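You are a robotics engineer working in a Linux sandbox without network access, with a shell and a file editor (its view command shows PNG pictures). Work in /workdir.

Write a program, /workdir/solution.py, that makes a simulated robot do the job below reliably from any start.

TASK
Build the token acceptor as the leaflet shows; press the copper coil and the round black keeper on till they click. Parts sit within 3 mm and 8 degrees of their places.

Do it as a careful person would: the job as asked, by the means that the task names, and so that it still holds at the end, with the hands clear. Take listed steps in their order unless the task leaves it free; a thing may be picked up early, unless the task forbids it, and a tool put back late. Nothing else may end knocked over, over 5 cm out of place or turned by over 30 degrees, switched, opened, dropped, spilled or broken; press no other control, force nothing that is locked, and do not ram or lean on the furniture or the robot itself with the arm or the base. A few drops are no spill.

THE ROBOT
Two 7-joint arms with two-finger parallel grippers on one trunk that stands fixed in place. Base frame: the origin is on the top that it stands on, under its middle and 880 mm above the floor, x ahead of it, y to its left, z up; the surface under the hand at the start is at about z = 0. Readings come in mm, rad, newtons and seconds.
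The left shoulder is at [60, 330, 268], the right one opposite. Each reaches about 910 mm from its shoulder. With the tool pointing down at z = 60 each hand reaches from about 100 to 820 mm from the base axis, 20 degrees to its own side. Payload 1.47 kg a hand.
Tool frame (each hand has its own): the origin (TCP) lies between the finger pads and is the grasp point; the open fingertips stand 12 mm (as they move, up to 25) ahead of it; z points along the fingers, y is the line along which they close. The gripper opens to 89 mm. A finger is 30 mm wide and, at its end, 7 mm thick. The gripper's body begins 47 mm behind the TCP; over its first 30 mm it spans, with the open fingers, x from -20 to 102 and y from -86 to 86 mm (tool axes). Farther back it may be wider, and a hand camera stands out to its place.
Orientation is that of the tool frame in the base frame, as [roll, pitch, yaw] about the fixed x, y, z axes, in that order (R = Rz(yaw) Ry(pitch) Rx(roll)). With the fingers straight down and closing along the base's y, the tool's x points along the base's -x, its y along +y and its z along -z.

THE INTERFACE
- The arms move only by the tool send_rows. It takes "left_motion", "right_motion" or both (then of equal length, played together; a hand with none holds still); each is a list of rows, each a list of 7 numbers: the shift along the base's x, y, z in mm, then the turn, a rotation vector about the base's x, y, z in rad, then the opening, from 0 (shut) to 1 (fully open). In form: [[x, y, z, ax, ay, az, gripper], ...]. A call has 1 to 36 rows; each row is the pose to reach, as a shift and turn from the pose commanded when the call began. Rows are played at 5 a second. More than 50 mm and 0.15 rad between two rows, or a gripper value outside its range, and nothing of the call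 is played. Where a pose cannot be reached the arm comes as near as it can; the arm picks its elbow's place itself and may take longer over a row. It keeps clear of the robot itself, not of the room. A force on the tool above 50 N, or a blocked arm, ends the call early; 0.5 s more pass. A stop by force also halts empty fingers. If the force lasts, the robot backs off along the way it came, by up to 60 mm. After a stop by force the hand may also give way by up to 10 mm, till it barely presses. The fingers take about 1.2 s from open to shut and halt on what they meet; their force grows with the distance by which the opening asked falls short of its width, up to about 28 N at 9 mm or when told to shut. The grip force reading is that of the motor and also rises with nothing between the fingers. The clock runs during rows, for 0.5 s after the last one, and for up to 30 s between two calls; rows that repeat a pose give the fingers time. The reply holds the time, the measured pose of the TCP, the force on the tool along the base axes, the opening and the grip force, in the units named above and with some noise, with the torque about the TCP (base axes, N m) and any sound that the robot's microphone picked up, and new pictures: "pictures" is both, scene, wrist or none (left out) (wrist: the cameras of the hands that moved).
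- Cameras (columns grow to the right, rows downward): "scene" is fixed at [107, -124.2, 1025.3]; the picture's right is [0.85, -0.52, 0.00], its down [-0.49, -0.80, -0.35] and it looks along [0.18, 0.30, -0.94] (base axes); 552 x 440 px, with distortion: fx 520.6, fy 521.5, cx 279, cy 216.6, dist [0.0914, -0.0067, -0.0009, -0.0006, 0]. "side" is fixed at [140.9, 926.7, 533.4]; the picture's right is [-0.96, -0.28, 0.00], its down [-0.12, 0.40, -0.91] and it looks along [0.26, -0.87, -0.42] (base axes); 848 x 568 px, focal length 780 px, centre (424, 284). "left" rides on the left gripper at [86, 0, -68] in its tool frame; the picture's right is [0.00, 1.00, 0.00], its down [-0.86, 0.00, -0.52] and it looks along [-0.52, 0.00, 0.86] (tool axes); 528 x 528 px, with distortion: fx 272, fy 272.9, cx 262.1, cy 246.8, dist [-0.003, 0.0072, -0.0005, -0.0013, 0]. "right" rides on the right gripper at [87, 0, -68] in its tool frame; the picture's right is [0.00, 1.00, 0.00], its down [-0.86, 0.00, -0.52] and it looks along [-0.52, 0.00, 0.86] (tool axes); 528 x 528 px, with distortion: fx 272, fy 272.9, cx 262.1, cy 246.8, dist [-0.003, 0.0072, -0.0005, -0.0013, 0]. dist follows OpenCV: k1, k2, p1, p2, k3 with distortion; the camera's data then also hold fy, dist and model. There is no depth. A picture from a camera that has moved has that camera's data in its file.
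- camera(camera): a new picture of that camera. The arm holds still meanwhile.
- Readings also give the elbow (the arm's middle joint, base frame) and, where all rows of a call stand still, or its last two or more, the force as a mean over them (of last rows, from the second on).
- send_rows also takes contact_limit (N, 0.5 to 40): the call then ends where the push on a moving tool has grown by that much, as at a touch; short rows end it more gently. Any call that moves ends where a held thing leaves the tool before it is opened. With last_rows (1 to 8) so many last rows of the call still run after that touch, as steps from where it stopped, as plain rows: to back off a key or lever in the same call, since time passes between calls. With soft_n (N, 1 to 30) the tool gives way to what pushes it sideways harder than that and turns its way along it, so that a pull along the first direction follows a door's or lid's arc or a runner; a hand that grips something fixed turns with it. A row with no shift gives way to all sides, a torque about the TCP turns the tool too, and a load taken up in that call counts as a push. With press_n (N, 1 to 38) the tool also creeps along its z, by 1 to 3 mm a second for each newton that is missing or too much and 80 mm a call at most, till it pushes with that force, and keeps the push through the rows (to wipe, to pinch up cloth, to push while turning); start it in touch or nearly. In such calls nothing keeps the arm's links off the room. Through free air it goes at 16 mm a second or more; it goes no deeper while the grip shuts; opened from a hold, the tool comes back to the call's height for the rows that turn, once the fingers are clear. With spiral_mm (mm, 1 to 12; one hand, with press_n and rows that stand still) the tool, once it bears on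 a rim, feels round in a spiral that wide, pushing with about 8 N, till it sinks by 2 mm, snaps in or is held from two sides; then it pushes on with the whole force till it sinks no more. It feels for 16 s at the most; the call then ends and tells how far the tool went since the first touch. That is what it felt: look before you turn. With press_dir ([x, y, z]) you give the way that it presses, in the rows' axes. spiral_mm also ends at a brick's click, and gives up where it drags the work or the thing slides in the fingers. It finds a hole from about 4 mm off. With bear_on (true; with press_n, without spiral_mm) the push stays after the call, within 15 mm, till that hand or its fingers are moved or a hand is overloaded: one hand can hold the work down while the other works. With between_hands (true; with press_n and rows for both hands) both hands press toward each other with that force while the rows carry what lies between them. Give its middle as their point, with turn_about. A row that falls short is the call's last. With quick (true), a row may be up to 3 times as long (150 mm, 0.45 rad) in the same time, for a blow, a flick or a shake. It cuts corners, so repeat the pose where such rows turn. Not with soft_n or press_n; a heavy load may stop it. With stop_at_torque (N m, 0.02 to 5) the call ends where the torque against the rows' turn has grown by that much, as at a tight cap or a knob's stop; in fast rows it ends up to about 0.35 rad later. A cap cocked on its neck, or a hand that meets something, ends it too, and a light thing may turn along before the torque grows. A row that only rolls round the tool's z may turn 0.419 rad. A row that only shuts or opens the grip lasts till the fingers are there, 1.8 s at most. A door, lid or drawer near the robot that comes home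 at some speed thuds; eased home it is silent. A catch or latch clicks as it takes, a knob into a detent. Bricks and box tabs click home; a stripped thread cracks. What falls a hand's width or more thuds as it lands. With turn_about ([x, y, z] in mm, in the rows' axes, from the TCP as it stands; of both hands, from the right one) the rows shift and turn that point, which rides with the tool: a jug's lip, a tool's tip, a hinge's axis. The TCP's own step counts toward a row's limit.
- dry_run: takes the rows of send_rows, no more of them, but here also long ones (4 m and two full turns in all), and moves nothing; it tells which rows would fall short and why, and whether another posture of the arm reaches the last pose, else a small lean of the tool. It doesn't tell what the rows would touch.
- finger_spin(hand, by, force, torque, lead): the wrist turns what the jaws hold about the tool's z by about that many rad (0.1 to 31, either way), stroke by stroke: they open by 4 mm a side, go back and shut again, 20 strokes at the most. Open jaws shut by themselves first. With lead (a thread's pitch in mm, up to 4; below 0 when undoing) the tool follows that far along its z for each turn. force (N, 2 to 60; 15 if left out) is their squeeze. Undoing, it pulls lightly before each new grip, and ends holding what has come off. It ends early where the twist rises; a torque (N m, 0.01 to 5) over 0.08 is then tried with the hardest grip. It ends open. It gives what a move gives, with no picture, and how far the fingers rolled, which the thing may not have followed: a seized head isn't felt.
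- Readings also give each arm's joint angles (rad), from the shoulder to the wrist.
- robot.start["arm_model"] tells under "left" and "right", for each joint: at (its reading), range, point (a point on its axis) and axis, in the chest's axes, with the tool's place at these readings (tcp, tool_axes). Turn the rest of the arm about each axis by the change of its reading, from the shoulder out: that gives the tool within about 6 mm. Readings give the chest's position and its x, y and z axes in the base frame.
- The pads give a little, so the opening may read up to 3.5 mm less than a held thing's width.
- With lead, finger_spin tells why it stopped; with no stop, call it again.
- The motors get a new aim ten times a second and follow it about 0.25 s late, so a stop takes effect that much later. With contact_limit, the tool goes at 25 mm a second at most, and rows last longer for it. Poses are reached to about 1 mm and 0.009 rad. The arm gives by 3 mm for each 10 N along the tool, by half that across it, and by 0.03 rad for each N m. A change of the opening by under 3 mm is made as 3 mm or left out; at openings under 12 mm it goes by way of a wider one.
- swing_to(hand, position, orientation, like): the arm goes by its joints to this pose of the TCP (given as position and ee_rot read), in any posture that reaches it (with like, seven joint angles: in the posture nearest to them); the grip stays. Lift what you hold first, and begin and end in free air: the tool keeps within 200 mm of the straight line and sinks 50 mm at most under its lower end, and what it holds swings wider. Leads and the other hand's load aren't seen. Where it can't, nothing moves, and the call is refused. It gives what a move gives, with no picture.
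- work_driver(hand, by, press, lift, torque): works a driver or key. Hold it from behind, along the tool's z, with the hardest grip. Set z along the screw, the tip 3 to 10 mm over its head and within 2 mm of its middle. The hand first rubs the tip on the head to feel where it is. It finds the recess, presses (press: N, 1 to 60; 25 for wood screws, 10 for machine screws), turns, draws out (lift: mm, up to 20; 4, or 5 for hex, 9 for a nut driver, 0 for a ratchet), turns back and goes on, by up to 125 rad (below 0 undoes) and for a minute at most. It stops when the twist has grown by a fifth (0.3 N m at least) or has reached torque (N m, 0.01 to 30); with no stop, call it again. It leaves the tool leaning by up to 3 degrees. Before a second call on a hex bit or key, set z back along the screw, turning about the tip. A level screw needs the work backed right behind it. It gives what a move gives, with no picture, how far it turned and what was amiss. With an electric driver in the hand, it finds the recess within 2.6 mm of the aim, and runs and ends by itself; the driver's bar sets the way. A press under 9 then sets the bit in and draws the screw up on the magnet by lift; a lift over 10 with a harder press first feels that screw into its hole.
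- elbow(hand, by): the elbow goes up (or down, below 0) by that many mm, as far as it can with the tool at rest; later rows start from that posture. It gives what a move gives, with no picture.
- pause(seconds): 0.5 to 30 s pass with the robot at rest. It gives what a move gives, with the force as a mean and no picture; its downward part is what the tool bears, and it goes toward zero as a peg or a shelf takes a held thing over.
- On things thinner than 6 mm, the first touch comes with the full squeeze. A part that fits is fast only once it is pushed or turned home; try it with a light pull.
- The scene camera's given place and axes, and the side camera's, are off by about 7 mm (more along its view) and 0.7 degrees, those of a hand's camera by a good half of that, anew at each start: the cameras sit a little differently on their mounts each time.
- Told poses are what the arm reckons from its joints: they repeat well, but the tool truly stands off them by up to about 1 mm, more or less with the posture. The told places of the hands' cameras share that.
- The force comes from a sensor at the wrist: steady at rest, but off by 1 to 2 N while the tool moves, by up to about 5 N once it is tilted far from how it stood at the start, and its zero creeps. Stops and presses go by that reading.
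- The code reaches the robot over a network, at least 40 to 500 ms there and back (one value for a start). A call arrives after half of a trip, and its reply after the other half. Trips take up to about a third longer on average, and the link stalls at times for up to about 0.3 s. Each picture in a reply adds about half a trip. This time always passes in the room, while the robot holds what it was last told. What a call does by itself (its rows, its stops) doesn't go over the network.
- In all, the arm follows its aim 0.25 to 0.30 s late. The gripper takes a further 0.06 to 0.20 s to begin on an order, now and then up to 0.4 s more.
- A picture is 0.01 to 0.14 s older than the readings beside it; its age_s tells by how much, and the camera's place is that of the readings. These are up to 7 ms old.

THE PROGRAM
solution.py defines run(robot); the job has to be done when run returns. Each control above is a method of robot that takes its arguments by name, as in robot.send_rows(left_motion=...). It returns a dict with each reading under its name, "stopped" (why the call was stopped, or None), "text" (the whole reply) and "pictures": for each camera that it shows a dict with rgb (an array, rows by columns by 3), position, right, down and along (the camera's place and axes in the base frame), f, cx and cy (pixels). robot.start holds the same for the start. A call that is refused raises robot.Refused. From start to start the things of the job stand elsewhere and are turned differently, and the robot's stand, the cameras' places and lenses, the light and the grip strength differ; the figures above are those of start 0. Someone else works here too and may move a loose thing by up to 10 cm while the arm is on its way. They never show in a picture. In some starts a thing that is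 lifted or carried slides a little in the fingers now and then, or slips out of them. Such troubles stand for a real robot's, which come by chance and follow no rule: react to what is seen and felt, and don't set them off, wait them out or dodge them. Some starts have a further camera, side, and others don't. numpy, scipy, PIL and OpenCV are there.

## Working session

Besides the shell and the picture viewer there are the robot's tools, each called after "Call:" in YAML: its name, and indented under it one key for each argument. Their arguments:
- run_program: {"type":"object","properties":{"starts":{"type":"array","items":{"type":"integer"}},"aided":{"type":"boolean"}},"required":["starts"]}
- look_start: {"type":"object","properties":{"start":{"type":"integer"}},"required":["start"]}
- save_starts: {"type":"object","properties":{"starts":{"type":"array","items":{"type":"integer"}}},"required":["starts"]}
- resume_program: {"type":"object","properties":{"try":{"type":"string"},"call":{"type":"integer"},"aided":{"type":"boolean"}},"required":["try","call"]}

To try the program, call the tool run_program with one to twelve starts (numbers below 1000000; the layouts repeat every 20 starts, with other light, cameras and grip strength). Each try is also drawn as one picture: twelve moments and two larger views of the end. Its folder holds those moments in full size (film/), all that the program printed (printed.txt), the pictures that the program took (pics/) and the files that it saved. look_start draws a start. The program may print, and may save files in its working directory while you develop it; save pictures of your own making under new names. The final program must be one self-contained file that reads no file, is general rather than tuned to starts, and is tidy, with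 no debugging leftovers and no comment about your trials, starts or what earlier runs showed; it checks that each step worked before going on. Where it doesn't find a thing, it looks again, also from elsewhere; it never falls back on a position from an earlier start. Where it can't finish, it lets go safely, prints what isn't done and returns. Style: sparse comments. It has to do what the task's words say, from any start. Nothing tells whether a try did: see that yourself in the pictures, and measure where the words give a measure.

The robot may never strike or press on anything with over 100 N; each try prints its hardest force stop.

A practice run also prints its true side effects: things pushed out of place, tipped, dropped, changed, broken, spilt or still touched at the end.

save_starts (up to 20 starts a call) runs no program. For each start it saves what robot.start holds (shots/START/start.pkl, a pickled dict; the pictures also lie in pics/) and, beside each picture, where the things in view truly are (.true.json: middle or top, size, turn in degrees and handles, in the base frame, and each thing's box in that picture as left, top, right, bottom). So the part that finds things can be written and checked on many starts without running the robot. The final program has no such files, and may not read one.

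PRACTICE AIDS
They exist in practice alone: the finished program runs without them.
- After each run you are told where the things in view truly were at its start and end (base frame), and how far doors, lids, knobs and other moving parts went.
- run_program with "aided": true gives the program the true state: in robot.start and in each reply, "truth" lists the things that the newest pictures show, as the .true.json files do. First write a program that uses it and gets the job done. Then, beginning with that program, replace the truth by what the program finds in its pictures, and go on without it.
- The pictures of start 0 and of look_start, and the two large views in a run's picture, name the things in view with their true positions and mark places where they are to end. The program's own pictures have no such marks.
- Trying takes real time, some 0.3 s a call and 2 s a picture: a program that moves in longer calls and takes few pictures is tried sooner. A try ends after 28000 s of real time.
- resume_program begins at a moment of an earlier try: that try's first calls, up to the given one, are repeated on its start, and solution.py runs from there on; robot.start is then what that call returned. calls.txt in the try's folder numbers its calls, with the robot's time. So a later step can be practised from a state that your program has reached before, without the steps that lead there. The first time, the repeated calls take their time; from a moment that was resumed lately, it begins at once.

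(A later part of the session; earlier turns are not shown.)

```bash
cd /workdir; mkdir -p tools out; cat > tools/t1.py <<'E'
import json,glob,pickle
names=["token acceptor work board","token acceptor chassis","token rail","slug magnet","weighing rocker","credit switch","gate plate","return lever","lockout coil","lever keeper"]
for s in range(20):
    d={}
    for f in glob.glob(f'shots/{s}/pics/*.true.json'):
        for t in json.load(open(f))['things']:
            d.setdefault(t['name'],t)
    st=pickle.load(open(f'shots/{s}/start.pkl','rb'))
    print('start',s,list(st['pictures']),st['left_position'],st['right_position'],st['chest position'],st['left_ee_rot'],st['right_ee_rot'])
    for n in names:
        t=d.get(n)
        print('   ',n,None if t is None else (t['centre'],t.get('size'),t.get('yaw'),t.get('tilt'),t.get('foot_top_z')))
    print('    others',[n for n in d if n not in names])
E
python3 tools/t1.py
```

```text
start 0 ['scene', 'right', 'left', 'side'] [290.9, 262.9, 266.0] [320.8, 13.3, 340.3] [0.1, -0.1, 268.2] [-3.14, 0.0, -3.138] [3.142, 0.0, -3.141]
    token acceptor work board ([320.0, 70.0, 6.0], [380.0, 310.0, 12.0], -90.0, 0, [0.0, 12.0])
    token acceptor chassis ([255.0, 72.0, 49.0], [154.0, 110.0, 73.0], -90.0, 0, [12.0, 85.0])
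    token rail ([147.0, 31.0, 14.0], [62.0, 12.0, 12.0], 153.0, 15, [0.0, 27.0])
    slug magnet ([145.0, -89.0, 8.0], [16.0, 22.0, 16.0], -8.0, 0, [0.0, 16.0])
    weighing rocker ([386.0, 292.0, 7.0], [40.0, 20.0, 14.0], -138.0, 0, [0.0, 14.0])
    credit switch ([398.0, -133.0, 6.0], [38.0, 19.0, 12.0], 176.0, 0, [0.0, 12.0])
    gate plate ([400.0, -16.0, 22.0], [134.0, 92.0, 19.0], 173.0, 0, [12.0, 31.0])
    return lever ([310.0, 206.0, 18.0], [37.0, 88.0, 11.0], 88.0, 0, [12.0, 23.0])
    lockout coil ([283.0, 282.0, 8.0], [22.0, 22.0, 15.0], -131.0, 0, [0.0, 15.0])
    lever keeper ([314.0, -112.0, 20.0], [16.0, 16.0, 16.0], 55.0, 0, [12.0, 28.0])
    others ['order card', 'sponge', 'clothes peg jaw', 'clothes peg']
start 1 ['scene', 'right', 'left', 'side'] [295.5, 124.2, 273.3] [295.5, -123.9, 281.7] [-0.1, 0.0, 267.8] [3.141, -0.002, -3.141] [3.141, 0.0, -3.141]
    token acceptor work board ([320.0, -80.0, 6.0], [380.0, 310.0, 12.0], -90.0, 0, [0.0, 12.0])
    token acceptor chassis ([255.0, -78.0, 49.0], [154.0, 110.0, 73.0], -90.0, 0, [12.0, 85.0])
    token rail ([219.0, 96.0, 18.0], [62.0, 12.0, 12.0], -89.0, 0, [12.0, 24.0])
    slug magnet ([149.0, 9.0, 8.0], [16.0, 22.0, 16.0], 142.0, 0, [0.0, 16.0])
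    weighing rocker ([342.0, 115.0, 17.0], [40.0, 20.0, 14.0], -62.0, 31, [-1.0, 35.0])
    credit switch ([353.0, -295.0, 6.0], [38.0, 19.0, 12.0], -12.0, 0, [0.0, 12.0])
    gate plate ([392.0, -164.0, 22.0], [134.0, 92.0, 19.0], 107.0, 0, [12.0, 31.0])
    return lever ([381.0, 14.0, 18.0], [37.0, 88.0, 11.0], -32.0, 0, [12.0, 23.0])
    lockout coil ([296.0, 136.0, 8.0], [22.0, 22.0, 15.0], -82.0, 0, [0.0, 15.0])
    lever keeper ([265.0, -200.0, 20.0], [16.0, 16.0, 16.0], 178.0, 0, [12.0, 28.0])
    others ['order card', 'sponge', 'token acceptor leaflet', 'counter zero key', 'token counter weighing pan', 'token counter switch']
start 2 ['scene', 'right', 'left', 'side'] [316.0, 53.2, 370.5] [317.9, -228.8, 370.7] [0.1, 0.1, 268.1] [-3.141, 0.0, -3.141] [3.14, 0.0, -3.14]
    token acceptor work board ([320.0, -80.0, 6.0], [380.0, 310.0, 12.0], -90.0, 0, [0.0, 12.0])
    token acceptor chassis ([255.0, -78.0, 49.0], [154.0, 110.0, 73.0], -90.0, 0, [12.0, 85.0])
    token rail ([154.0, -224.0, 14.0], [62.0, 12.0, 12.0], -129.0, 20, [0.0, 28.0])
    slug magnet ([173.0, -159.0, 20.0], [16.0, 22.0, 16.0], -76.0, 0, [12.0, 28.0])
    weighing rocker ([327.0, 132.0, 10.0], [40.0, 20.0, 14.0], 136.0, 90, [-4.0, 25.0])
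    credit switch ([295.0, -292.0, 6.0], [38.0, 19.0, 12.0], 129.0, 0, [0.0, 12.0])
    gate plate ([412.0, -170.0, 22.0], [134.0, 92.0, 19.0], -94.0, 0, [12.0, 31.0])
    return lever ([407.0, 113.0, 17.0], [37.0, 88.0, 11.0], -25.0, 14, [0.0, 34.0])
    lockout coil ([254.0, 101.0, 20.0], [22.0, 22.0, 15.0], 165.0, 0, [12.0, 27.0])
    lever keeper ([335.0, -172.0, 20.0], [16.0, 16.0, 16.0], 11.0, 0, [12.0, 28.0])
    others ['token counter weighing pan', 'counter zero key', 'token counter switch', 'token acceptor leaflet']
start 3 ['scene', 'right', 'left', 'side'] [308.5, 87.3, 293.2] [302.0, -249.5, 261.9] [0.1, 0.2, 268.1] [-3.142, 0.0, 3.142] [3.141, 0.0, -3.14]
    token acceptor work board ([320.0, -80.0, 6.0], [380.0, 310.0, 12.0], -90.0, 0, [0.0, 12.0])
    token acceptor chassis ([255.0, -78.0, 49.0], [154.0, 110.0, 73.0], -90.0, 0, [12.0, 85.0])
    token rail ([237.0, -221.0, 18.0], [62.0, 12.0, 12.0], 102.0, 0, [12.0, 24.0])
    slug magnet ([263.0, -291.0, 8.0], [16.0, 22.0, 16.0], 27.0, 0, [0.0, 16.0])
    weighing rocker ([351.0, -65.0, 19.0], [40.0, 20.0, 14.0], -115.0, 0, [12.0, 26.0])
    credit switch ([359.0, -287.0, 11.0], [38.0, 19.0, 12.0], -120.0, 24, [-3.0, 25.0])
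    gate plate ([412.0, -170.0, 22.0], [134.0, 92.0, 19.0], -94.0, 0, [12.0, 31.0])
    return lever ([386.0, 65.0, 18.0], [37.0, 88.0, 11.0], 138.0, 0, [12.0, 23.0])
    lockout coil ([386.0, 157.0, 8.0], [22.0, 22.0, 15.0], 151.0, 0, [0.0, 15.0])
    lever keeper ([288.0, -250.0, 20.0], [16.0, 16.0, 16.0], 175.0, 0, [12.0, 28.0])
    others ['counter zero key', 'token counter switch', 'order card', 'token counter weighing pan', 'sponge', 'token acceptor leaflet']
start 4 ['scene', 'right', 'left', 'side'] [287.1, 143.4, 276.7] [302.4, -106.0, 361.6] [0.0, -0.1, 268.0] [-3.141, 0.0, 3.142] [3.142, 0.0, 3.141]
    token acceptor work board ([320.0, -80.0, 6.0], [380.0, 310.0, 12.0], -90.0, 0, [0.0, 12.0])
    token acceptor chassis ([255.0, -78.0, 49.0], [154.0, 110.0, 73.0], -90.0, 0, [12.0, 85.0])
    token rail ([141.0, 18.0, 12.0], [62.0, 12.0, 12.0], 136.0, 14, [0.0, 25.0])
    slug magnet ([265.0, -263.0, 20.0], [16.0, 22.0, 16.0], -142.0, 0, [12.0, 28.0])
    weighing rocker ([394.0, 144.0, 7.0], [40.0, 20.0, 14.0], 87.0, 0, [0.0, 14.0])
    credit switch ([300.0, -217.0, 18.0], [38.0, 19.0, 12.0], 9.0, 0, [12.0, 24.0])
    gate plate ([412.0, -170.0, 22.0], [134.0, 92.0, 19.0], -94.0, 0, [12.0, 31.0])
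    return lever ([417.0, -68.0, 18.0], [37.0, 88.0, 11.0], 90.0, 0, [12.0, 23.0])
    lockout coil ([321.0, 160.0, 8.0], [22.0, 22.0, 15.0], 135.0, 0, [0.0, 15.0])
    lever keeper ([357.0, -298.0, 8.0], [16.0, 16.0, 16.0], -122.0, 0, [0.0, 16.0])
    others ['order card', 'sponge', 'ink pad', 'token acceptor leaflet', 'peg tray', 'bag of socks']
start 5 ['scene', 'right', 'left', 'side'] [306.2, 92.7, 286.6] [311.2, -237.5, 309.1] [-0.1, 0.2, 268.0] [3.14, 0.0, -3.141] [-3.14, -0.002, -3.14]
    token acceptor work board ([320.0, -80.0, 6.0], [380.0, 310.0, 12.0], -90.0, 0, [0.0, 12.0])
    token acceptor chassis ([255.0, -78.0, 49.0], [154.0, 110.0, 73.0], -90.0, 0, [12.0, 85.0])
    token rail ([157.0, -256.0, 16.0], [62.0, 12.0, 12.0], -9.0, 18, [0.0, 31.0])
    slug magnet ([150.0, -165.0, 8.0], [16.0, 22.0, 16.0], 62.0, 90, [0.0, 16.0])
    weighing rocker ([423.0, 23.0, 19.0], [40.0, 20.0, 14.0], -14.0, 0, [12.0, 26.0])
    credit switch ([342.0, -296.0, 6.0], [38.0, 19.0, 12.0], 42.0, 0, [0.0, 12.0])
    gate plate ([412.0, -170.0, 22.0], [134.0, 92.0, 19.0], -94.0, 0, [12.0, 31.0])
    return lever ([349.0, -41.0, 18.0], [37.0, 88.0, 11.0], -174.0, 0, [12.0, 23.0])
    lockout coil ([379.0, 135.0, 8.0], [22.0, 22.0, 15.0], 134.0, 0, [0.0, 15.0])
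    lever keeper ([412.0, -289.0, 8.0], [16.0, 16.0, 16.0], -28.0, 0, [0.0, 16.0])
    others ['order card', 'counter zero key', 'token counter switch', 'token counter weighing pan', 'token acceptor leaflet', 'print key']
start 6 ['scene', 'right', 'left', 'side'] [308.3, 241.7, 272.9] [315.6, -55.9, 366.5] [0.2, -0.1, 267.9] [3.14, 0.0, -3.14] [-3.141, 0.0, 3.141]
    token acceptor work board ([320.0, 20.0, 6.0], [380.0, 310.0, 12.0], -90.0, 0, [0.0, 12.0])
    token acceptor chassis ([255.0, 22.0, 49.0], [154.0, 110.0, 73.0], -90.0, 0, [12.0, 85.0])
    token rail ([147.0, 69.0, 13.0], [62.0, 12.0, 12.0], -133.0, 16, [0.0, 26.0])
    slug magnet ([146.0, -154.0, 11.0], [16.0, 22.0, 16.0], 80.0, 90, [0.0, 22.0])
    weighing rocker ([260.0, 189.0, 19.0], [40.0, 20.0, 14.0], 11.0, 0, [12.0, 26.0])
    credit switch ([344.0, -182.0, 12.0], [38.0, 19.0, 12.0], -89.0, 30, [-3.0, 27.0])
    gate plate ([412.0, -70.0, 22.0], [134.0, 92.0, 19.0], -94.0, 0, [12.0, 31.0])
    return lever ([436.0, 165.0, 18.0], [37.0, 88.0, 11.0], 159.0, 0, [12.0, 23.0])
    lockout coil ([342.0, 234.0, 8.0], [22.0, 22.0, 15.0], -157.0, 180, [0.0, 15.0])
    lever keeper ([266.0, -192.0, 8.0], [16.0, 16.0, 16.0], -113.0, 0, [0.0, 16.0])
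    others ['order card', 'token acceptor leaflet', 'peg tray', 'bag of socks', 'token counter weighing pan', 'counter zero key']
start 7 ['scene', 'right', 'left', 'side'] [333.8, 370.2, 307.7] [320.5, 11.9, 281.4] [0.1, 0.1, 268.1] [3.139, -0.002, -3.14] [3.14, -0.002, -3.141]
    token acceptor work board ([320.0, 20.0, 6.0], [380.0, 310.0, 12.0], -90.0, 0, [0.0, 12.0])
    token acceptor chassis ([255.0, 22.0, 49.0], [154.0, 110.0, 73.0], -90.0, 0, [12.0, 85.0])
    token rail ([152.0, 125.0, 14.0], [62.0, 12.0, 12.0], -141.0, 17, [0.0, 28.0])
    slug magnet ([145.0, -196.0, 8.0], [16.0, 22.0, 16.0], 150.0, 0, [0.0, 16.0])
    weighing rocker ([332.0, 233.0, 7.0], [40.0, 20.0, 14.0], 40.0, 0, [0.0, 14.0])
    credit switch ([414.0, -189.0, 8.0], [38.0, 19.0, 12.0], 59.0, 90, [-3.0, 19.0])
    gate plate ([412.0, -70.0, 22.0], [134.0, 92.0, 19.0], -94.0, 0, [12.0, 31.0])
    return lever ([398.0, 157.0, 18.0], [37.0, 88.0, 11.0], -176.0, 0, [12.0, 23.0])
    lockout coil ([259.0, 209.0, 20.0], [22.0, 22.0, 15.0], -106.0, 0, [12.0, 27.0])
    lever keeper ([465.0, 120.0, 20.0], [16.0, 16.0, 16.0], 78.0, 0, [12.0, 28.0])
    others ['counter zero key', 'token counter weighing pan', 'sealer time dial', 'token acceptor leaflet', 'token counter switch']
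start 8 ['scene', 'right', 'left', 'side'] [312.8, 70.5, 358.7] [340.3, -192.8, 318.4] [0.0, 0.1, 268.1] [-3.141, 0.0, -3.14] [-3.14, 0.0, -3.138]
    token acceptor work board ([320.0, -80.0, 6.0], [380.0, 310.0, 12.0], -90.0, 0, [0.0, 12.0])
    token acceptor chassis ([255.0, -78.0, 49.0], [154.0, 110.0, 73.0], -90.0, 0, [12.0, 85.0])
    token rail ([140.0, -154.0, 6.0], [62.0, 12.0, 12.0], -52.0, 0, [0.0, 12.0])
    slug magnet ([155.0, -234.0, 11.0], [16.0, 22.0, 16.0], 91.0, 90, [0.0, 22.0])
    weighing rocker ([303.0, 89.0, 19.0], [40.0, 20.0, 14.0], 44.0, 0, [12.0, 26.0])
    credit switch ([298.0, -265.0, 18.0], [38.0, 19.0, 12.0], -168.0, 0, [12.0, 24.0])
    gate plate ([401.0, -105.0, 22.0], [134.0, 92.0, 19.0], -11.0, 0, [12.0, 31.0])
    return lever ([414.0, 34.0, 18.0], [37.0, 88.0, 11.0], -132.0, 0, [12.0, 23.0])
    lockout coil ([370.0, 103.0, 20.0], [22.0, 22.0, 15.0], 82.0, 0, [12.0, 27.0])
    lever keeper ([315.0, -195.0, 20.0], [16.0, 16.0, 16.0], -119.0, 0, [12.0, 28.0])
    others ['order card', 'token counter weighing pan', 'counter zero key', 'token counter switch', 'token acceptor leaflet', 'face towel']
start 9 ['scene', 'right', 'left', 'side'] [334.6, 203.1, 364.9] [311.5, -73.7, 280.9] [0.1, -0.1, 268.0] [3.142, 0.0, 3.141] [3.141, 0.0, 3.142]
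    token acceptor work board ([320.0, 20.0, 6.0], [380.0, 310.0, 12.0], -90.0, 0, [0.0, 12.0])
    token acceptor chassis ([255.0, 22.0, 49.0], [154.0, 110.0, 73.0], -90.0, 0, [12.0, 85.0])
    token rail ([167.0, 161.0, 18.0], [62.0, 12.0, 12.0], 66.0, 0, [12.0, 24.0])
    slug magnet ([211.0, -200.0, 8.0], [16.0, 22.0, 16.0], -67.0, 0, [0.0, 16.0])
    weighing rocker ([347.0, 105.0, 19.0], [40.0, 20.0, 14.0], 102.0, 0, [12.0, 26.0])
    credit switch ([450.0, -26.0, 18.0], [38.0, 19.0, 12.0], -162.0, 0, [12.0, 24.0])
    gate plate ([414.0, -136.0, 22.0], [134.0, 92.0, 19.0], 109.0, 0, [12.0, 31.0])
    return lever ([440.0, 131.0, 18.0], [37.0, 88.0, 11.0], 146.0, 0, [12.0, 23.0])
    lockout coil ([408.0, 234.0, 10.0], [22.0, 22.0, 15.0], -127.0, 90, [-4.0, 25.0])
    lever keeper ([380.0, -36.0, 20.0], [16.0, 16.0, 16.0], 103.0, 0, [12.0, 28.0])
    others ['order card', 'bag of socks', 'sponge', 'counter zero key', 'token counter weighing pan', 'token counter switch']
start 10 ['scene', 'right', 'left', 'side'] [335.1, 415.6, 370.3] [320.3, 11.6, 357.3] [-0.0, -0.0, 268.0] [3.141, 0.0, -3.141] [3.141, 0.0, 3.141]
    token acceptor work board ([320.0, 70.0, 6.0], [380.0, 310.0, 12.0], -90.0, 0, [0.0, 12.0])
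    token acceptor chassis ([255.0, 72.0, 49.0], [154.0, 110.0, 73.0], -90.0, 0, [12.0, 85.0])
    token rail ([184.0, 281.0, 13.0], [62.0, 12.0, 12.0], 125.0, 14, [0.0, 26.0])
    slug magnet ([209.0, -153.0, 8.0], [16.0, 22.0, 16.0], 138.0, 0, [0.0, 16.0])
    weighing rocker ([342.0, 86.0, 19.0], [40.0, 20.0, 14.0], 81.0, 0, [12.0, 26.0])
    credit switch ([328.0, -129.0, 14.0], [38.0, 19.0, 12.0], 115.0, 25, [0.0, 29.0])
    gate plate ([412.0, -20.0, 22.0], [134.0, 92.0, 19.0], -94.0, 0, [12.0, 31.0])
    return lever ([433.0, 114.0, 18.0], [37.0, 88.0, 11.0], 79.0, 0, [12.0, 23.0])
    lockout coil ([298.0, 286.0, 8.0], [22.0, 22.0, 15.0], -17.0, 0, [0.0, 15.0])
    lever keeper ([373.0, -136.0, 8.0], [16.0, 16.0, 16.0], -171.0, 0, [0.0, 16.0])
    others ['order card', 'sponge', 'ink pad', 'folded tea towel', 'token counter weighing pan']
start 11 ['scene', 'right', 'left', 'side'] [313.6, 64.7, 315.6] [301.2, -250.5, 341.3] [0.2, 0.2, 268.0] [-3.142, 0.0, -3.142] [-3.141, 0.002, -3.14]
    token acceptor work board ([320.0, -80.0, 6.0], [380.0, 310.0, 12.0], -90.0, 0, [0.0, 12.0])
    token acceptor chassis ([255.0, -78.0, 49.0], [154.0, 110.0, 73.0], -90.0, 0, [12.0, 85.0])
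    token rail ([167.0, -257.0, 18.0], [62.0, 12.0, 12.0], 54.0, 0, [12.0, 24.0])
    slug magnet ([219.0, -260.0, 20.0], [16.0, 22.0, 16.0], 141.0, 0, [12.0, 28.0])
    weighing rocker ([407.0, 93.0, 19.0], [40.0, 20.0, 14.0], 177.0, 0, [12.0, 26.0])
    credit switch ([456.0, -130.0, 18.0], [38.0, 19.0, 12.0], 24.0, 0, [12.0, 24.0])
    gate plate ([408.0, -250.0, 22.0], [134.0, 92.0, 19.0], -106.0, 0, [12.0, 31.0])
    return lever ([273.0, 90.0, 18.0], [37.0, 88.0, 11.0], -132.0, 0, [12.0, 23.0])
    lockout coil ([361.0, 145.0, 8.0], [22.0, 22.0, 15.0], 118.0, 0, [0.0, 15.0])
    lever keeper ([363.0, -117.0, 20.0], [16.0, 16.0, 16.0], 6.0, 0, [12.0, 28.0])
    others ['token acceptor leaflet', 'counter zero key', 'token counter switch', 'token counter weighing pan', 'print key']
start 12 ['scene', 'right', 'left', 'side'] [315.6, 55.7, 370.5] [314.0, -234.1, 310.4] [0.1, -0.2, 268.0] [-3.141, 0.0, -3.14] [3.141, 0.0, -3.142]
    token acceptor work board ([320.0, -80.0, 6.0], [380.0, 310.0, 12.0], -90.0, 0, [0.0, 12.0])
    token acceptor chassis ([255.0, -78.0, 49.0], [154.0, 110.0, 73.0], -90.0, 0, [12.0, 85.0])
    token rail ([182.0, -217.0, 18.0], [62.0, 12.0, 12.0], 175.0, 0, [12.0, 24.0])
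    slug magnet ([152.0, -117.0, 8.0], [16.0, 22.0, 16.0], -169.0, 90, [0.0, 16.0])
    weighing rocker ([389.0, 30.0, 19.0], [40.0, 20.0, 14.0], -104.0, 0, [12.0, 26.0])
    credit switch ([309.0, -289.0, 6.0], [38.0, 19.0, 12.0], 163.0, 0, [0.0, 12.0])
    gate plate ([393.0, -157.0, 22.0], [134.0, 92.0, 19.0], 91.0, 0, [12.0, 31.0])
    return lever ([298.0, 173.0, 6.0], [37.0, 88.0, 11.0], -172.0, 0, [0.0, 11.0])
    lockout coil ([396.0, 121.0, 8.0], [22.0, 22.0, 15.0], 40.0, 0, [0.0, 15.0])
    lever keeper ([286.0, -230.0, 20.0], [16.0, 16.0, 16.0], 116.0, 0, [12.0, 28.0])
    others ['order card', 'bag of socks', 'counter zero key', 'token counter switch', 'token counter weighing pan', 'token acceptor leaflet']
start 13 ['scene', 'right', 'left', 'side'] [306.0, 94.1, 328.6] [325.0, -218.1, 366.5] [-0.0, -0.1, 267.9] [-3.138, -0.002, -3.14] [-3.141, 0.0, -3.14]
    token acceptor work board ([320.0, -80.0, 6.0], [380.0, 310.0, 12.0], -90.0, 0, [0.0, 12.0])
    token acceptor chassis ([255.0, -78.0, 49.0], [154.0, 110.0, 73.0], -90.0, 0, [12.0, 85.0])
    token rail ([225.0, 123.0, 14.0], [62.0, 12.0, 12.0], -140.0, 19, [0.0, 28.0])
    slug magnet ([227.0, -292.0, 11.0], [16.0, 22.0, 16.0], 151.0, 90, [0.0, 22.0])
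    weighing rocker ([263.0, 36.0, 19.0], [40.0, 20.0, 14.0], 153.0, 0, [12.0, 26.0])
    credit switch ([339.0, -292.0, 9.0], [38.0, 19.0, 12.0], 166.0, 90, [0.0, 19.0])
    gate plate ([412.0, -170.0, 22.0], [134.0, 92.0, 19.0], -94.0, 0, [12.0, 31.0])
    return lever ([424.0, -40.0, 18.0], [37.0, 88.0, 11.0], -164.0, 0, [12.0, 23.0])
    lockout coil ([342.0, -66.0, 20.0], [22.0, 22.0, 15.0], 81.0, 0, [12.0, 27.0])
    lever keeper ([295.0, -234.0, 20.0], [16.0, 16.0, 16.0], -15.0, 0, [12.0, 28.0])
    others ['sponge', 'order card', 'bag of socks', 'clothes peg', 'clothes peg jaw', 'token acceptor leaflet']
start 14 ['scene', 'right', 'left', 'side'] [280.4, 154.6, 291.4] [295.2, -124.5, 318.0] [-0.1, -0.1, 268.0] [3.14, 0.002, -3.141] [-3.141, 0.0, -3.14]
    token acceptor work board ([320.0, -80.0, 6.0], [380.0, 310.0, 12.0], -90.0, 0, [0.0, 12.0])
    token acceptor chassis ([255.0, -78.0, 49.0], [154.0, 110.0, 73.0], -90.0, 0, [12.0, 85.0])
    token rail ([158.0, 122.0, 6.0], [62.0, 12.0, 12.0], 54.0, 0, [0.0, 12.0])
    slug magnet ([176.0, -76.0, 20.0], [16.0, 22.0, 16.0], -18.0, 0, [12.0, 28.0])
    weighing rocker ([263.0, 133.0, 7.0], [40.0, 20.0, 14.0], -77.0, 0, [0.0, 14.0])
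    credit switch ([297.0, -182.0, 18.0], [38.0, 19.0, 12.0], 16.0, 0, [12.0, 24.0])
    gate plate ([406.0, -154.0, 22.0], [134.0, 92.0, 19.0], -81.0, 0, [12.0, 31.0])
    return lever ([376.0, 138.0, 12.0], [37.0, 88.0, 11.0], -150.0, 9, [0.0, 24.0])
    lockout coil ([307.0, 79.0, 20.0], [22.0, 22.0, 15.0], -7.0, 0, [12.0, 27.0])
    lever keeper ([347.0, -302.0, 8.0], [16.0, 16.0, 16.0], -98.0, 180, [0.0, 16.0])
    others ['order card', 'token acceptor leaflet', 'counter zero key', 'token counter weighing pan', 'token counter switch', 'face towel']
start 15 ['scene', 'right', 'left', 'side'] [329.3, 389.5, 370.5] [315.0, 59.0, 315.9] [-0.0, -0.0, 268.2] [3.141, 0.002, 3.141] [-3.141, 0.0, -3.141]
    token acceptor work board ([320.0, 120.0, 6.0], [380.0, 310.0, 12.0], -90.0, 0, [0.0, 12.0])
    token acceptor chassis ([255.0, 122.0, 49.0], [154.0, 110.0, 73.0], -90.0, 0, [12.0, 85.0])
    token rail ([146.0, 166.0, 6.0], [62.0, 12.0, 12.0], 101.0, 90, [0.0, 12.0])
    slug magnet ([207.0, 266.0, 20.0], [16.0, 22.0, 16.0], -99.0, 0, [12.0, 28.0])
    weighing rocker ([385.0, 339.0, 7.0], [40.0, 20.0, 14.0], 144.0, 0, [0.0, 14.0])
    credit switch ([266.0, -24.0, 18.0], [38.0, 19.0, 12.0], -55.0, 0, [12.0, 24.0])
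    gate plate ([412.0, 30.0, 22.0], [134.0, 92.0, 19.0], -94.0, 0, [12.0, 31.0])
    return lever ([426.0, 166.0, 18.0], [37.0, 88.0, 11.0], -55.0, 0, [12.0, 23.0])
    lockout coil ([403.0, 290.0, 20.0], [22.0, 22.0, 15.0], -173.0, 0, [12.0, 27.0])
    lever keeper ([334.0, -4.0, 20.0], [16.0, 16.0, 16.0], -123.0, 0, [12.0, 28.0])
    others ['order card', 'sponge', 'counter zero key', 'token counter weighing pan', 'token counter switch', 'folded tea towel']
start 16 ['scene', 'right', 'left', 'side'] [296.0, 122.7, 280.6] [297.4, -119.4, 302.7] [0.0, 0.1, 268.1] [-3.142, 0.0, -3.14] [-3.141, 0.0, -3.14]
    token acceptor work board ([320.0, -80.0, 6.0], [380.0, 310.0, 12.0], -90.0, 0, [0.0, 12.0])
    token acceptor chassis ([255.0, -78.0, 49.0], [154.0, 110.0, 73.0], -90.0, 0, [12.0, 85.0])
    token rail ([215.0, 35.0, 18.0], [62.0, 12.0, 12.0], -169.0, 0, [12.0, 24.0])
    slug magnet ([249.0, -212.0, 20.0], [16.0, 22.0, 16.0], 47.0, 0, [12.0, 28.0])
    weighing rocker ([377.0, 123.0, 10.0], [40.0, 20.0, 14.0], -5.0, 90, [-3.0, 23.0])
    credit switch ([273.0, -263.0, 18.0], [38.0, 19.0, 12.0], -9.0, 0, [12.0, 24.0])
    gate plate ([412.0, -170.0, 22.0], [134.0, 92.0, 19.0], -94.0, 0, [12.0, 31.0])
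    return lever ([412.0, -53.0, 18.0], [37.0, 88.0, 11.0], -71.0, 0, [12.0, 23.0])
    lockout coil ([330.0, 102.0, 20.0], [22.0, 22.0, 15.0], -166.0, 0, [12.0, 27.0])
    lever keeper ([295.0, -198.0, 20.0], [16.0, 16.0, 16.0], -15.0, 0, [12.0, 28.0])
    others ['order card', 'sponge', 'token acceptor leaflet', 'counter zero key', 'token counter weighing pan', 'ink pad']
start 17 ['scene', 'right', 'left', 'side'] [304.1, 100.1, 335.4] [304.5, -100.1, 350.7] [0.1, -0.1, 268.0] [3.141, 0.002, 3.14] [3.142, 0.0, -3.141]
    token acceptor work board ([320.0, -30.0, 6.0], [380.0, 310.0, 12.0], -90.0, 0, [0.0, 12.0])
    token acceptor chassis ([255.0, -28.0, 49.0], [154.0, 110.0, 73.0], -90.0, 0, [12.0, 85.0])
    token rail ([208.0, -153.0, 18.0], [62.0, 12.0, 12.0], 142.0, 0, [12.0, 24.0])
    slug magnet ([295.0, -270.0, 8.0], [16.0, 22.0, 16.0], 94.0, 0, [0.0, 16.0])
    weighing rocker ([345.0, 212.0, 7.0], [40.0, 20.0, 14.0], 43.0, 0, [0.0, 14.0])
    credit switch ([288.0, -229.0, 13.0], [38.0, 19.0, 12.0], -49.0, 35, [-4.0, 30.0])
    gate plate ([398.0, -173.0, 22.0], [134.0, 92.0, 19.0], 81.0, 0, [12.0, 31.0])
    return lever ([426.0, 65.0, 18.0], [37.0, 88.0, 11.0], 48.0, 0, [12.0, 23.0])
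    lockout coil ([399.0, 147.0, 20.0], [22.0, 22.0, 15.0], -17.0, 0, [12.0, 27.0])
    lever keeper ([471.0, -29.0, 20.0], [16.0, 16.0, 16.0], 94.0, 0, [12.0, 28.0])
    others ['token acceptor leaflet', 'counter zero key', 'token counter weighing pan', 'token counter switch']
start 18 ['scene', 'right', 'left', 'side'] [288.8, 138.2, 367.9] [290.5, -135.1, 370.3] [0.0, -0.0, 268.0] [3.136, 0.0, 3.142] [-3.141, 0.0, -3.141]
    token acceptor work board ([320.0, -80.0, 6.0], [380.0, 310.0, 12.0], -90.0, 0, [0.0, 12.0])
    token acceptor chassis ([255.0, -78.0, 49.0], [154.0, 110.0, 73.0], -90.0, 0, [12.0, 85.0])
    token rail ([152.0, -5.0, 14.0], [62.0, 12.0, 12.0], 55.0, 20, [0.0, 27.0])
    slug magnet ([175.0, -215.0, 20.0], [16.0, 22.0, 16.0], -146.0, 0, [12.0, 28.0])
    weighing rocker ([323.0, 136.0, 10.0], [40.0, 20.0, 14.0], -28.0, 90, [-3.0, 23.0])
    credit switch ([271.0, -196.0, 18.0], [38.0, 19.0, 12.0], -129.0, 0, [12.0, 24.0])
    gate plate ([412.0, -170.0, 22.0], [134.0, 92.0, 19.0], -94.0, 0, [12.0, 31.0])
    return lever ([381.0, -40.0, 18.0], [37.0, 88.0, 11.0], -149.0, 0, [12.0, 23.0])
    lockout coil ([274.0, 134.0, 8.0], [22.0, 22.0, 15.0], 52.0, 0, [0.0, 15.0])
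    lever keeper ([339.0, -151.0, 20.0], [16.0, 16.0, 16.0], -6.0, 0, [12.0, 28.0])
    others ['order card', 'bag of socks', 'ink pad', 'clothes peg jaw', 'clothes peg']
start 19 ['scene', 'right', 'left', 'side'] [309.7, 81.9, 297.9] [336.4, -200.7, 370.4] [0.1, -0.1, 268.0] [3.141, 0.0, 3.141] [-3.14, 0.0, -3.14]
    token acceptor work board ([320.0, -80.0, 6.0], [380.0, 310.0, 12.0], -90.0, 0, [0.0, 12.0])
    token acceptor chassis ([255.0, -78.0, 49.0], [154.0, 110.0, 73.0], -90.0, 0, [12.0, 85.0])
    token rail ([149.0, -94.0, 14.0], [62.0, 12.0, 12.0], 155.0, 15, [0.0, 28.0])
    slug magnet ([172.0, 11.0, 20.0], [16.0, 22.0, 16.0], -83.0, 0, [12.0, 28.0])
    weighing rocker ([280.0, 64.0, 19.0], [40.0, 20.0, 14.0], -140.0, 0, [12.0, 26.0])
    credit switch ([269.0, -243.0, 18.0], [38.0, 19.0, 12.0], 136.0, 0, [12.0, 24.0])
    gate plate ([398.0, -155.0, 22.0], [134.0, 92.0, 19.0], -94.0, 0, [12.0, 31.0])
    return lever ([424.0, 86.0, 18.0], [37.0, 88.0, 11.0], 82.0, 0, [12.0, 23.0])
    lockout coil ([281.0, 125.0, 8.0], [22.0, 22.0, 15.0], -26.0, 0, [0.0, 15.0])
    lever keeper ([408.0, -287.0, 8.0], [16.0, 16.0, 16.0], 41.0, 0, [0.0, 16.0])
    others ['sponge', 'order card', 'token acceptor leaflet', 'token counter weighing pan', 'counter zero key', 'token counter switch']
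```

```bash
cd /workdir; python3 -c "
import json,glob
for s in range(20):
    for f in glob.glob(f'shots/{s}/pics/*.true.json'):
        for t in json.load(open(f))['things']:
            if 'leaflet' in t['name']: print(s,t); break
        else: continue
        break
"
python3 -c "
import cv2,numpy as np
ims=[cv2.imread(f'shots/{s}/pics/000_scene.png') for s in range(20)]
for k in range(2):
    rows=[np.hstack(ims[k*9+r*3:k*9+r*3+3]) for r in range(3)]
    cv2.imwrite(f'out/scenes{k}.png',np.vstack(rows))
"
```

```text
1 {'name': 'token acceptor leaflet', 'centre': [589.0, 107.0, 133.0], 'size': [420.0, 193.0, 265.0], 'yaw': -90.0, 'tilt': 0, 'foot_top_z': [0.0, 265.0], 'box': [173, 213, 415, 442]}
2 {'name': 'token acceptor leaflet', 'centre': [598.0, 97.0, 133.0], 'size': [420.0, 193.0, 265.0], 'yaw': -90.0, 'tilt': 0, 'foot_top_z': [0.0, 265.0], 'box': [429, 107, 679, 378]}
3 {'name': 'token acceptor leaflet', 'centre': [590.0, 90.0, 133.0], 'size': [420.0, 193.0, 265.0], 'yaw': -90.0, 'tilt': 0, 'foot_top_z': [0.0, 265.0], 'box': [371, 145, 522, 308]}
4 {'name': 'token acceptor leaflet', 'centre': [590.0, 90.0, 133.0], 'size': [420.0, 193.0, 265.0], 'yaw': -90.0, 'tilt': 0, 'foot_top_z': [0.0, 265.0], 'box': [464, 202, 579, 330]}
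5 {'name': 'token acceptor leaflet', 'centre': [597.0, 111.0, 133.0], 'size': [420.0, 193.0, 265.0], 'yaw': -89.0, 'tilt': 0, 'foot_top_z': [0.0, 265.0], 'box': [0, 149, 263, 568]}
6 {'name': 'token acceptor leaflet', 'centre': [591.0, 178.0, 133.0], 'size': [420.0, 193.0, 265.0], 'yaw': -89.0, 'tilt': 0, 'foot_top_z': [0.0, 265.0], 'box': [0, 185, 271, 568]}
7 {'name': 'token acceptor leaflet', 'centre': [594.0, 190.0, 133.0], 'size': [420.0, 193.0, 265.0], 'yaw': -89.0, 'tilt': 0, 'foot_top_z': [0.0, 265.0], 'box': [0, 132, 285, 568]}
8 {'name': 'token acceptor leaflet', 'centre': [601.0, 123.0, 133.0], 'size': [420.0, 193.0, 265.0], 'yaw': -90.0, 'tilt': 0, 'foot_top_z': [0.0, 265.0], 'box': [641, 166, 848, 466]}
11 {'name': 'token acceptor leaflet', 'centre': [595.0, 100.0, 133.0], 'size': [420.0, 193.0, 265.0], 'yaw': -89.0, 'tilt': 0, 'foot_top_z': [0.0, 265.0], 'box': [381, 134, 630, 389]}
12 {'name': 'token acceptor leaflet', 'centre': [594.0, 88.0, 133.0], 'size': [420.0, 193.0, 265.0], 'yaw': -89.0, 'tilt': 0, 'foot_top_z': [0.0, 265.0], 'box': [0, 155, 251, 568]}
13 {'name': 'token acceptor leaflet', 'centre': [594.0, 88.0, 133.0], 'size': [420.0, 193.0, 265.0], 'yaw': -89.0, 'tilt': 0, 'foot_top_z': [0.0, 265.0], 'box': [0, 194, 187, 568]}
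14 {'name': 'token acceptor leaflet', 'centre': [590.0, 90.0, 133.0], 'size': [420.0, 193.0, 265.0], 'yaw': -90.0, 'tilt': 0, 'foot_top_z': [0.0, 265.0], 'box': [580, 90, 835, 402]}
16 {'name': 'token acceptor leaflet', 'centre': [588.0, 92.0, 133.0], 'size': [420.0, 193.0, 265.0], 'yaw': -90.0, 'tilt': 0, 'foot_top_z': [0.0, 265.0], 'box': [404, 127, 603, 352]}
17 {'name': 'token acceptor leaflet', 'centre': [597.0, 131.0, 133.0], 'size': [420.0, 193.0, 265.0], 'yaw': -90.0, 'tilt': 0, 'foot_top_z': [0.0, 265.0], 'box': [0, 140, 356, 542]}
19 {'name': 'token acceptor leaflet', 'centre': [590.0, 90.0, 133.0], 'size': [420.0, 193.0, 265.0], 'yaw': -90.0, 'tilt': 0, 'foot_top_z': [0.0, 265.0], 'box': [0, 161, 281, 568]}
```

View /workdir/out/scenes0.png

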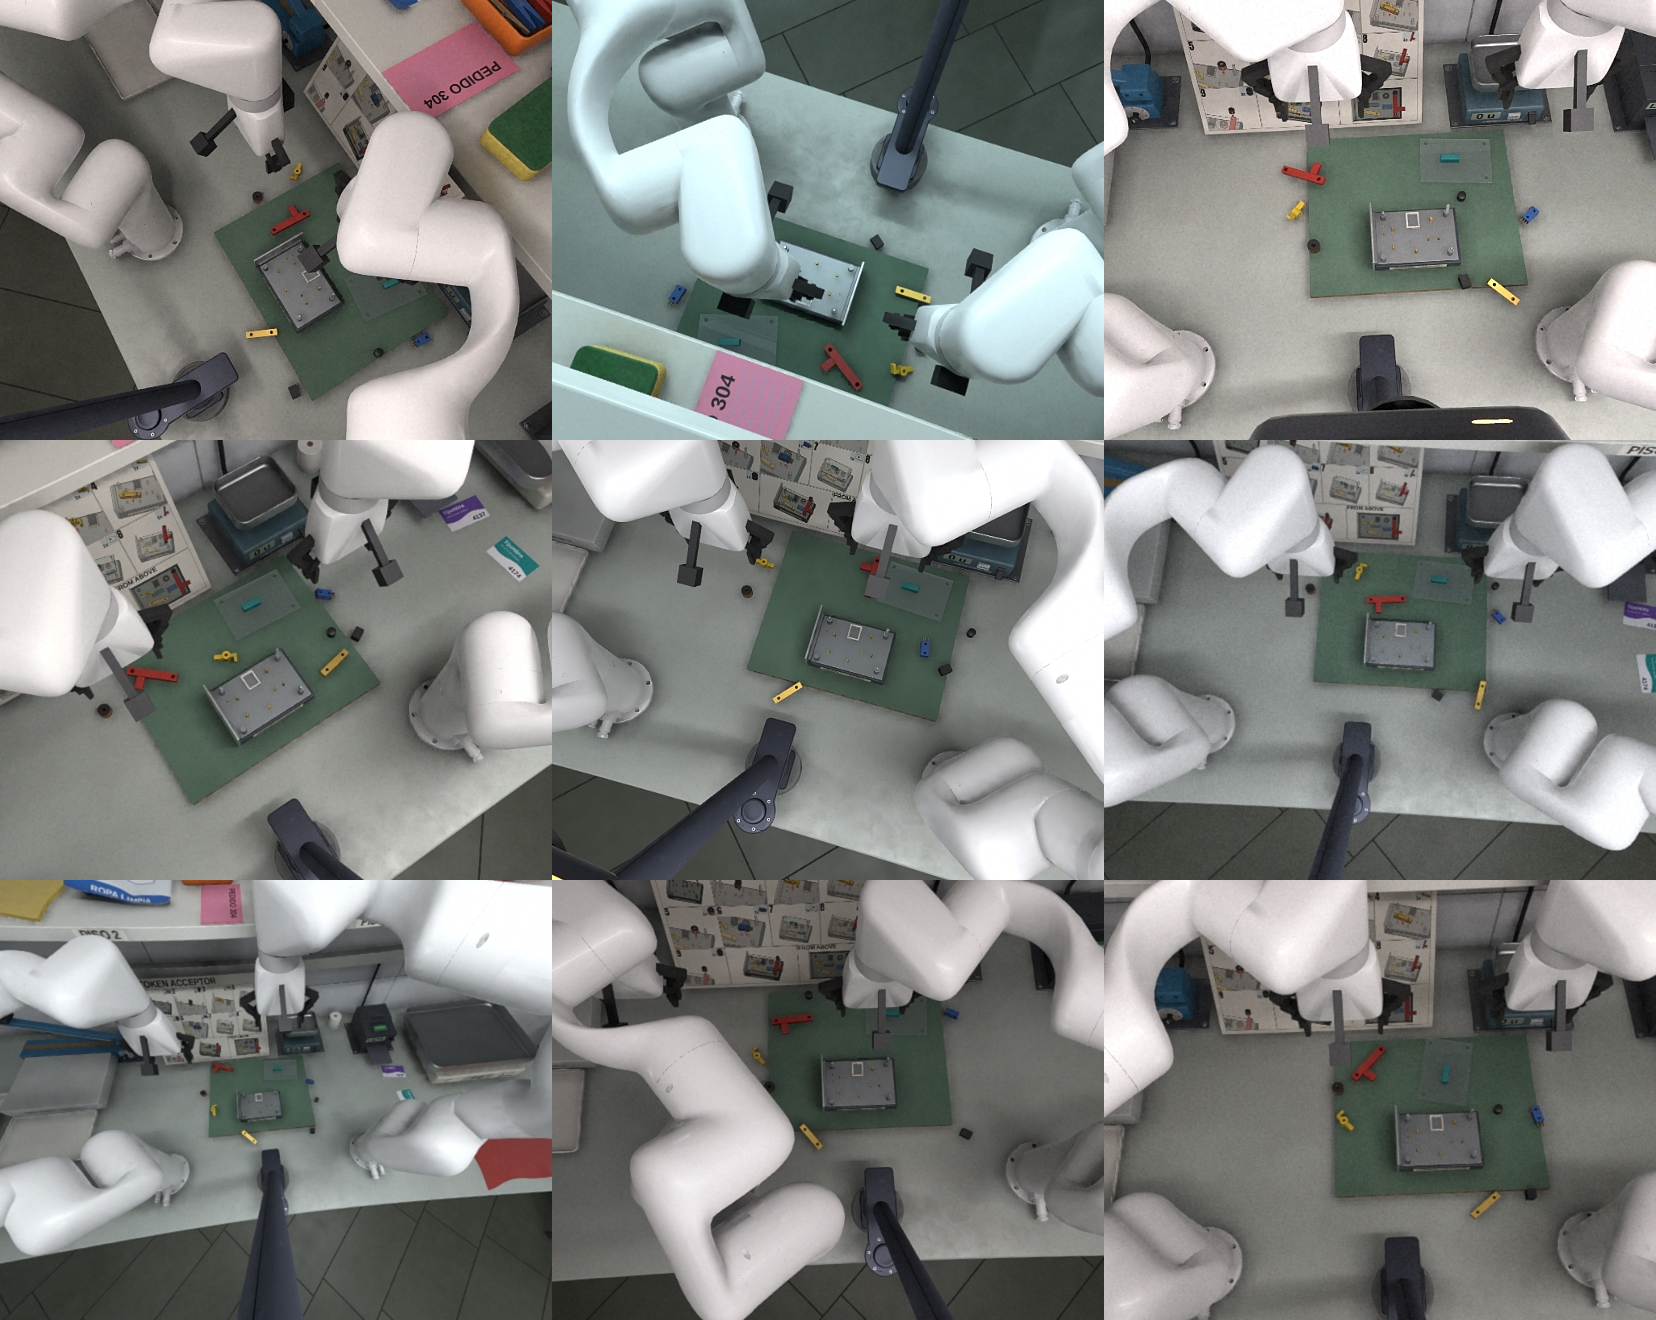

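```bash
cd /workdir; cat > tools/lib0.py <<'E'
import numpy as np, json
from scipy.spatial.transform import Rotation as Rot
CAM_P=np.array([86.5,0,-68.]); 
CAM_R=np.array([[0,1,0],[-0.8557,0,-0.5174],[-0.5174,0,0.8557]]).T
DOWN=np.diag([-1.,1,-1])
def Rz(a): return Rot.from_rotvec([0,0,a]).as_matrix()
def Ry(a): return Rot.from_rotvec([0,a,0]).as_matrix()
def Rx(a): return Rot.from_rotvec([a,0,0]).as_matrix()
class Arm:
    def __init__(s,robot,h):
        s.r=robot; s.h=h; s.last=robot.start; s.sync(); s.g=1.0
    def sync(s):
        s.p=np.array(s.last[s.h+'_position'],float); s.R=Rot.from_euler('xyz',s.last[s.h+'_ee_rot']).as_matrix()
    def go(s,p=None,R=None,g=None,step=40,astep=0.14,hold=0,**kw):
        p=s.p if p is None else np.array(p,float); R=s.R if R is None else R
        g=s.g if g is None else g
        while True:
            d=p-s.p; rv=Rot.from_matrix(R@s.R.T).as_rotvec()
            n=int(max(1,np.ceil(np.linalg.norm(d)/step),np.ceil(np.linalg.norm(rv)/astep)))
            m=min(n,36-hold)
            rows=[[*(d*k/n),*(rv*k/n),g] for k in range(1,m+1)]
            rows+= [rows[-1]]*hold
            s.last=s.r.send_rows(**{s.h+'_motion':[[float(x) for x in r] for r in rows]},**kw)
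            s.g=g
            if s.last['stopped']:
                print('stopped',s.last['stopped']); s.sync(); return s.last
            s.p=s.p+d*m/n; s.R=Rot.from_rotvec(rv*m/n).as_matrix()@s.R
            if m==n: break
        e=np.array(s.last[s.h+'_position'])-s.p
        if np.linalg.norm(e)>2: print('pos err',e)
        return s.last
    def look_pose(s,target,R,dist,px=(262,150)):
        v=np.array([(px[0]-262)/272,(px[1]-247)/272,1]); v/=np.linalg.norm(v)
        c=np.array(target)-R@CAM_R@v*dist
        return c-R@CAM_P
E
cat > solution.py <<'E'
import sys; sys.path.insert(0,'/workdir/tools')
E
cat tools/lib0.py > solution.py; cat >> solution.py <<'E'
def run(robot):
    L=Arm(robot,'left'); Rr=Arm(robot,'right')
    r=Rr.go([280,-250,250])
    print(r['text'])
    R=Ry(-np.radians(45))@DOWN
    L.go([330,240,200],R)
    r=robot.camera(camera='left'); print(r['text']); print({k:v for k,v in r['pictures']['left'].items() if k!='rgb'})
    for v in (0.72,0.45,0.18):
        for y in (390,290,190,90):
            tgt=np.array([494+192*v,y,265*v])
            p=L.look_pose(tgt,R,165,(262,150))
            print(tgt,p)
            L.go(p,R,pictures='wrist')
E
```

```text
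(no output)
```

```bash
cd /workdir; python3 -c "
import sys; sys.path.insert(0,'tools')
from lib0 import *
R=Ry(-np.radians(45))@DOWN
print(R)
for v in (0.72,0.45,0.18):
    tgt=np.array([494+192*v,240,265*v])
    p=Arm.look_pose(None,tgt,R,165,(262,150)); print(tgt,p, p+R@CAM_P, 'clear',np.dot(p+R[:,2]*12-[494,240,0],[-0.81,0,0.587]), 'wrist',p-R[:,2]*247)
"
```

```text
[[-0.70710678  0.          0.70710678]
 [ 0.          1.          0.        ]
 [-0.70710678  0.         -0.70710678]]
[632.24 240.   190.8 ] [603.85086522 240.         294.87040168] [494.60286753 240.         281.78892623] clear 72.25578687726727 wrist [429.19549027 240.         469.52577664]
[580.4  240.   119.25] [552.01086522 240.         223.32040168] [442.76286753 240.         210.23892623] clear 72.24633687726731 wrist [377.35549027 240.         397.97577664]
[528.56 240.    47.7 ] [500.17086522 240.         151.77040168] [390.92286753 240.         138.68892623] clear 72.2368868772673 wrist [325.51549027 240.         326.42577664]
```

```bash
cd /workdir; sed -i 's/np.radians(45)/np.radians(52)/' solution.py
```

```text
(no output)
```

Call:
run_program:
  starts: [0]

```text
start 0: the program ran to its end; ended at 24 s after 15 calls; force stops 0; side effects: none; picture: runs/002_start0/film.png
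truly, at the start (base frame, mm): token rail middle [147.0, 31.0, 14.0], turned 153.0 degrees; slug magnet middle [145.0, -89.0, 8.0], turned -8.0 degrees; weighing rocker middle [386.0, 292.0, 7.0], turned -138.0 degrees; credit switch middle [398.0, -133.0, 6.0], turned 176.0 degrees; gate plate middle [400.0, -16.0, 22.0], turned 173.0 degrees; return lever middle [310.0, 206.0, 18.0], turned 88.0 degrees; lockout coil middle [283.0, 282.0, 8.0], turned -131.0 degrees; lever keeper middle [314.0, -112.0, 20.0], turned 55.0 degrees; order card middle [445.0, 90.0, 541.0], turned -180.0 degrees; sponge middle [467.0, -18.0, 556.0]; token acceptor chassis middle [255.0, 72.0, 49.0], turned -90.0 degrees; clothes peg jaw middle [526.0, 119.0, 549.0], turned to -0.0 degrees (shut 0.0, open 16.0); clothes peg middle [534.0, 115.0, 549.0], turned -88.0 degrees; token acceptor work board middle [320.0, 70.0, 6.0], turned -90.0 degrees; clothes peg jaw middle [551.0, 120.0, 549.0], turned to -0.0 degrees (shut 0.0, open 16.0); clothes peg middle [558.0, 116.0, 549.0], turned -93.0 degrees
truly, at the end (base frame, mm): token rail middle [147.0, 31.0, 14.0], turned 153.0 degrees; slug magnet middle [145.0, -89.0, 8.0], turned -8.0 degrees; weighing rocker middle [386.0, 292.0, 7.0], turned -138.0 degrees; credit switch middle [398.0, -133.0, 6.0], turned 176.0 degrees; gate plate middle [400.0, -16.0, 22.0], turned 173.0 degrees; return lever middle [310.0, 206.0, 18.0], turned 88.0 degrees; lockout coil middle [283.0, 282.0, 8.0], turned -131.0 degrees; lever keeper middle [314.0, -112.0, 20.0], turned 55.0 degrees; token acceptor leaflet middle [599.0, 244.0, 133.0], turned -91.0 degrees; token acceptor work board middle [320.0, 70.0, 6.0], turned -90.0 degrees; token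 counter weighing pan middle [570.0, -120.0, 85.0], slid to 0.0 (shut -2.0, open 24.0); counter zero key middle [492.0, -138.0, 33.0], slid to -0.0 (shut 0.0, open 3.0); token acceptor chassis middle [255.0, 72.0, 49.0], turned -90.0 degrees; token counter switch middle [485.0, -173.0, 29.0], turned to -0.0 degrees (shut 0.0, open 40.0); ticket printer switch middle [460.0, -462.0, 78.0], turned to 40.0 degrees (shut 0.0, open 40.0); wash card middle [360.0, -470.0, 1.0], turned -98.0 degrees
truly, parts that move: clothes peg jaw turns from 0 (shut) to 16 (open) degrees: -0 at the start, -0 to -0 on the way, -0 at the end; clothes peg jaw turns from 0 (shut) to 16 (open) degrees: -0 at the start, -0 to -0 on the way, -0 at the end; token counter switch turns from 0 (shut) to 40 (open) degrees: -0 at the start, -0 to -0 on the way, -0 at the end; print key slides from 0 (shut) to 3 (open) mm: -0 at the start, -0 to -0 on the way, -0 at the end; counter zero key slides from 0 (shut) to 3 (open) mm: -0 at the start, -0 to -0 on the way, -0 at the end; sealer time dial turns from 0 (shut) to 180 (open) degrees: 0 at the start, 0 to 0 on the way, 0 at the end; clothes peg jaw turns from 0 (shut) to 16 (open) degrees: -0 at the start, -0 to -0 on the way, -0 at the end; clothes peg jaw turns from 0 (shut) to 16 (open) degrees: -0 at the start, -0 to -0 on the way, -0 at the end
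t: 2.4
left_position: [290.9, 262.7, 266.0]
left_ee_rot: [-3.14, 0.0, -3.138]
left_ft_force: [-0.1, 0.0, 0.0]
left_ft_torque: [0.0, -0.01, 0.0]
left_finger_gap: 88.7
left_grip_force: 0.0
left_joint angles: [0.983, -0.991, -0.476, 2.59, -0.394, 1.492, -2.4]
left_elbow: [-42.2, 526.0, 467.1]
right_position: [279.6, -249.8, 249.7]
right_ee_rot: [3.14, 0.0, -3.141]
right_ft_force: [0.0, 0.3, -0.5]
right_ft_torque: [-0.05, 0.01, 0.0]
right_finger_gap: 88.7
right_grip_force: 0.0
right_joint angles: [0.646, -0.909, -0.22, 2.669, -0.175, 1.374, -2.599]
right_elbow: [-93.0, -459.2, 488.0]
right joints allow a turn about the tool's z of: [5.411, -1.745]
chest position: [0.1, -0.1, 268.2]
chest axes: [[1.0, -0.0001, 0.0], [0.0001, 1.0, 0.0], [0.0, 0.0, 1.0]]
pos err [-6.   3.2 10.5]
taken
{'position': array([214.7, 242.6, 199. ]), 'right': array([ 0.0042,  1.    , -0.0036]), 'down': array([0.2645, 0.0024, 0.9643]), 'along': array([ 0.9643, -0.005 , -0.2645]), 'f': 272.0, 'cx': 262.1, 'cy': 246.8, 'fy': 272.9, 'dist': array([-0.003 ,  0.0072, -0.0005, -0.0013,  0.    ]), 'model': 'radial', 'age_s': 0.024}
[632.24 390.   190.8 ] [591.37948201 390.         290.63491148]
stopped stopped in row 8 (left hand): the arm was blocked; the commanded pose is now the measured one
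[632.24 290.   190.8 ] [591.37948201 290.         290.63491148]
pos err [-1.27948201 -1.          1.56508852]
[632.24 190.   190.8 ] [591.37948201 190.         290.63491148]
pos err [-0.97948201 -0.9         1.66508852]
[632.24  90.   190.8 ] [591.37948201  90.         290.63491148]
[580.4  390.   119.25] [539.53948201 390.         219.08491148]
pos err [-1.83948201 -0.7         1.11508852]
[580.4  290.   119.25] [539.53948201 290.         219.08491148]
pos err [-0.73948201 -0.7         1.81508852]
[580.4  190.   119.25] [539.53948201 190.         219.08491148]
[580.4   90.   119.25] [539.53948201  90.         219.08491148]
[528.56 390.    47.7 ] [487.69948201 390.         147.53491148]
pos err [-0.99948201 -0.7         1.76508852]
[528.56 290.    47.7 ] [487.69948201 290.         147.53491148]
pos err [-0.79948201 -1.5         1.66508852]
[528.56 190.    47.7 ] [487.69948201 190.         147.53491148]
pos err [-1.09948201 -1.          1.76508852]
[528.56  90.    47.7 ] [487.69948201  90.         147.53491148]
```

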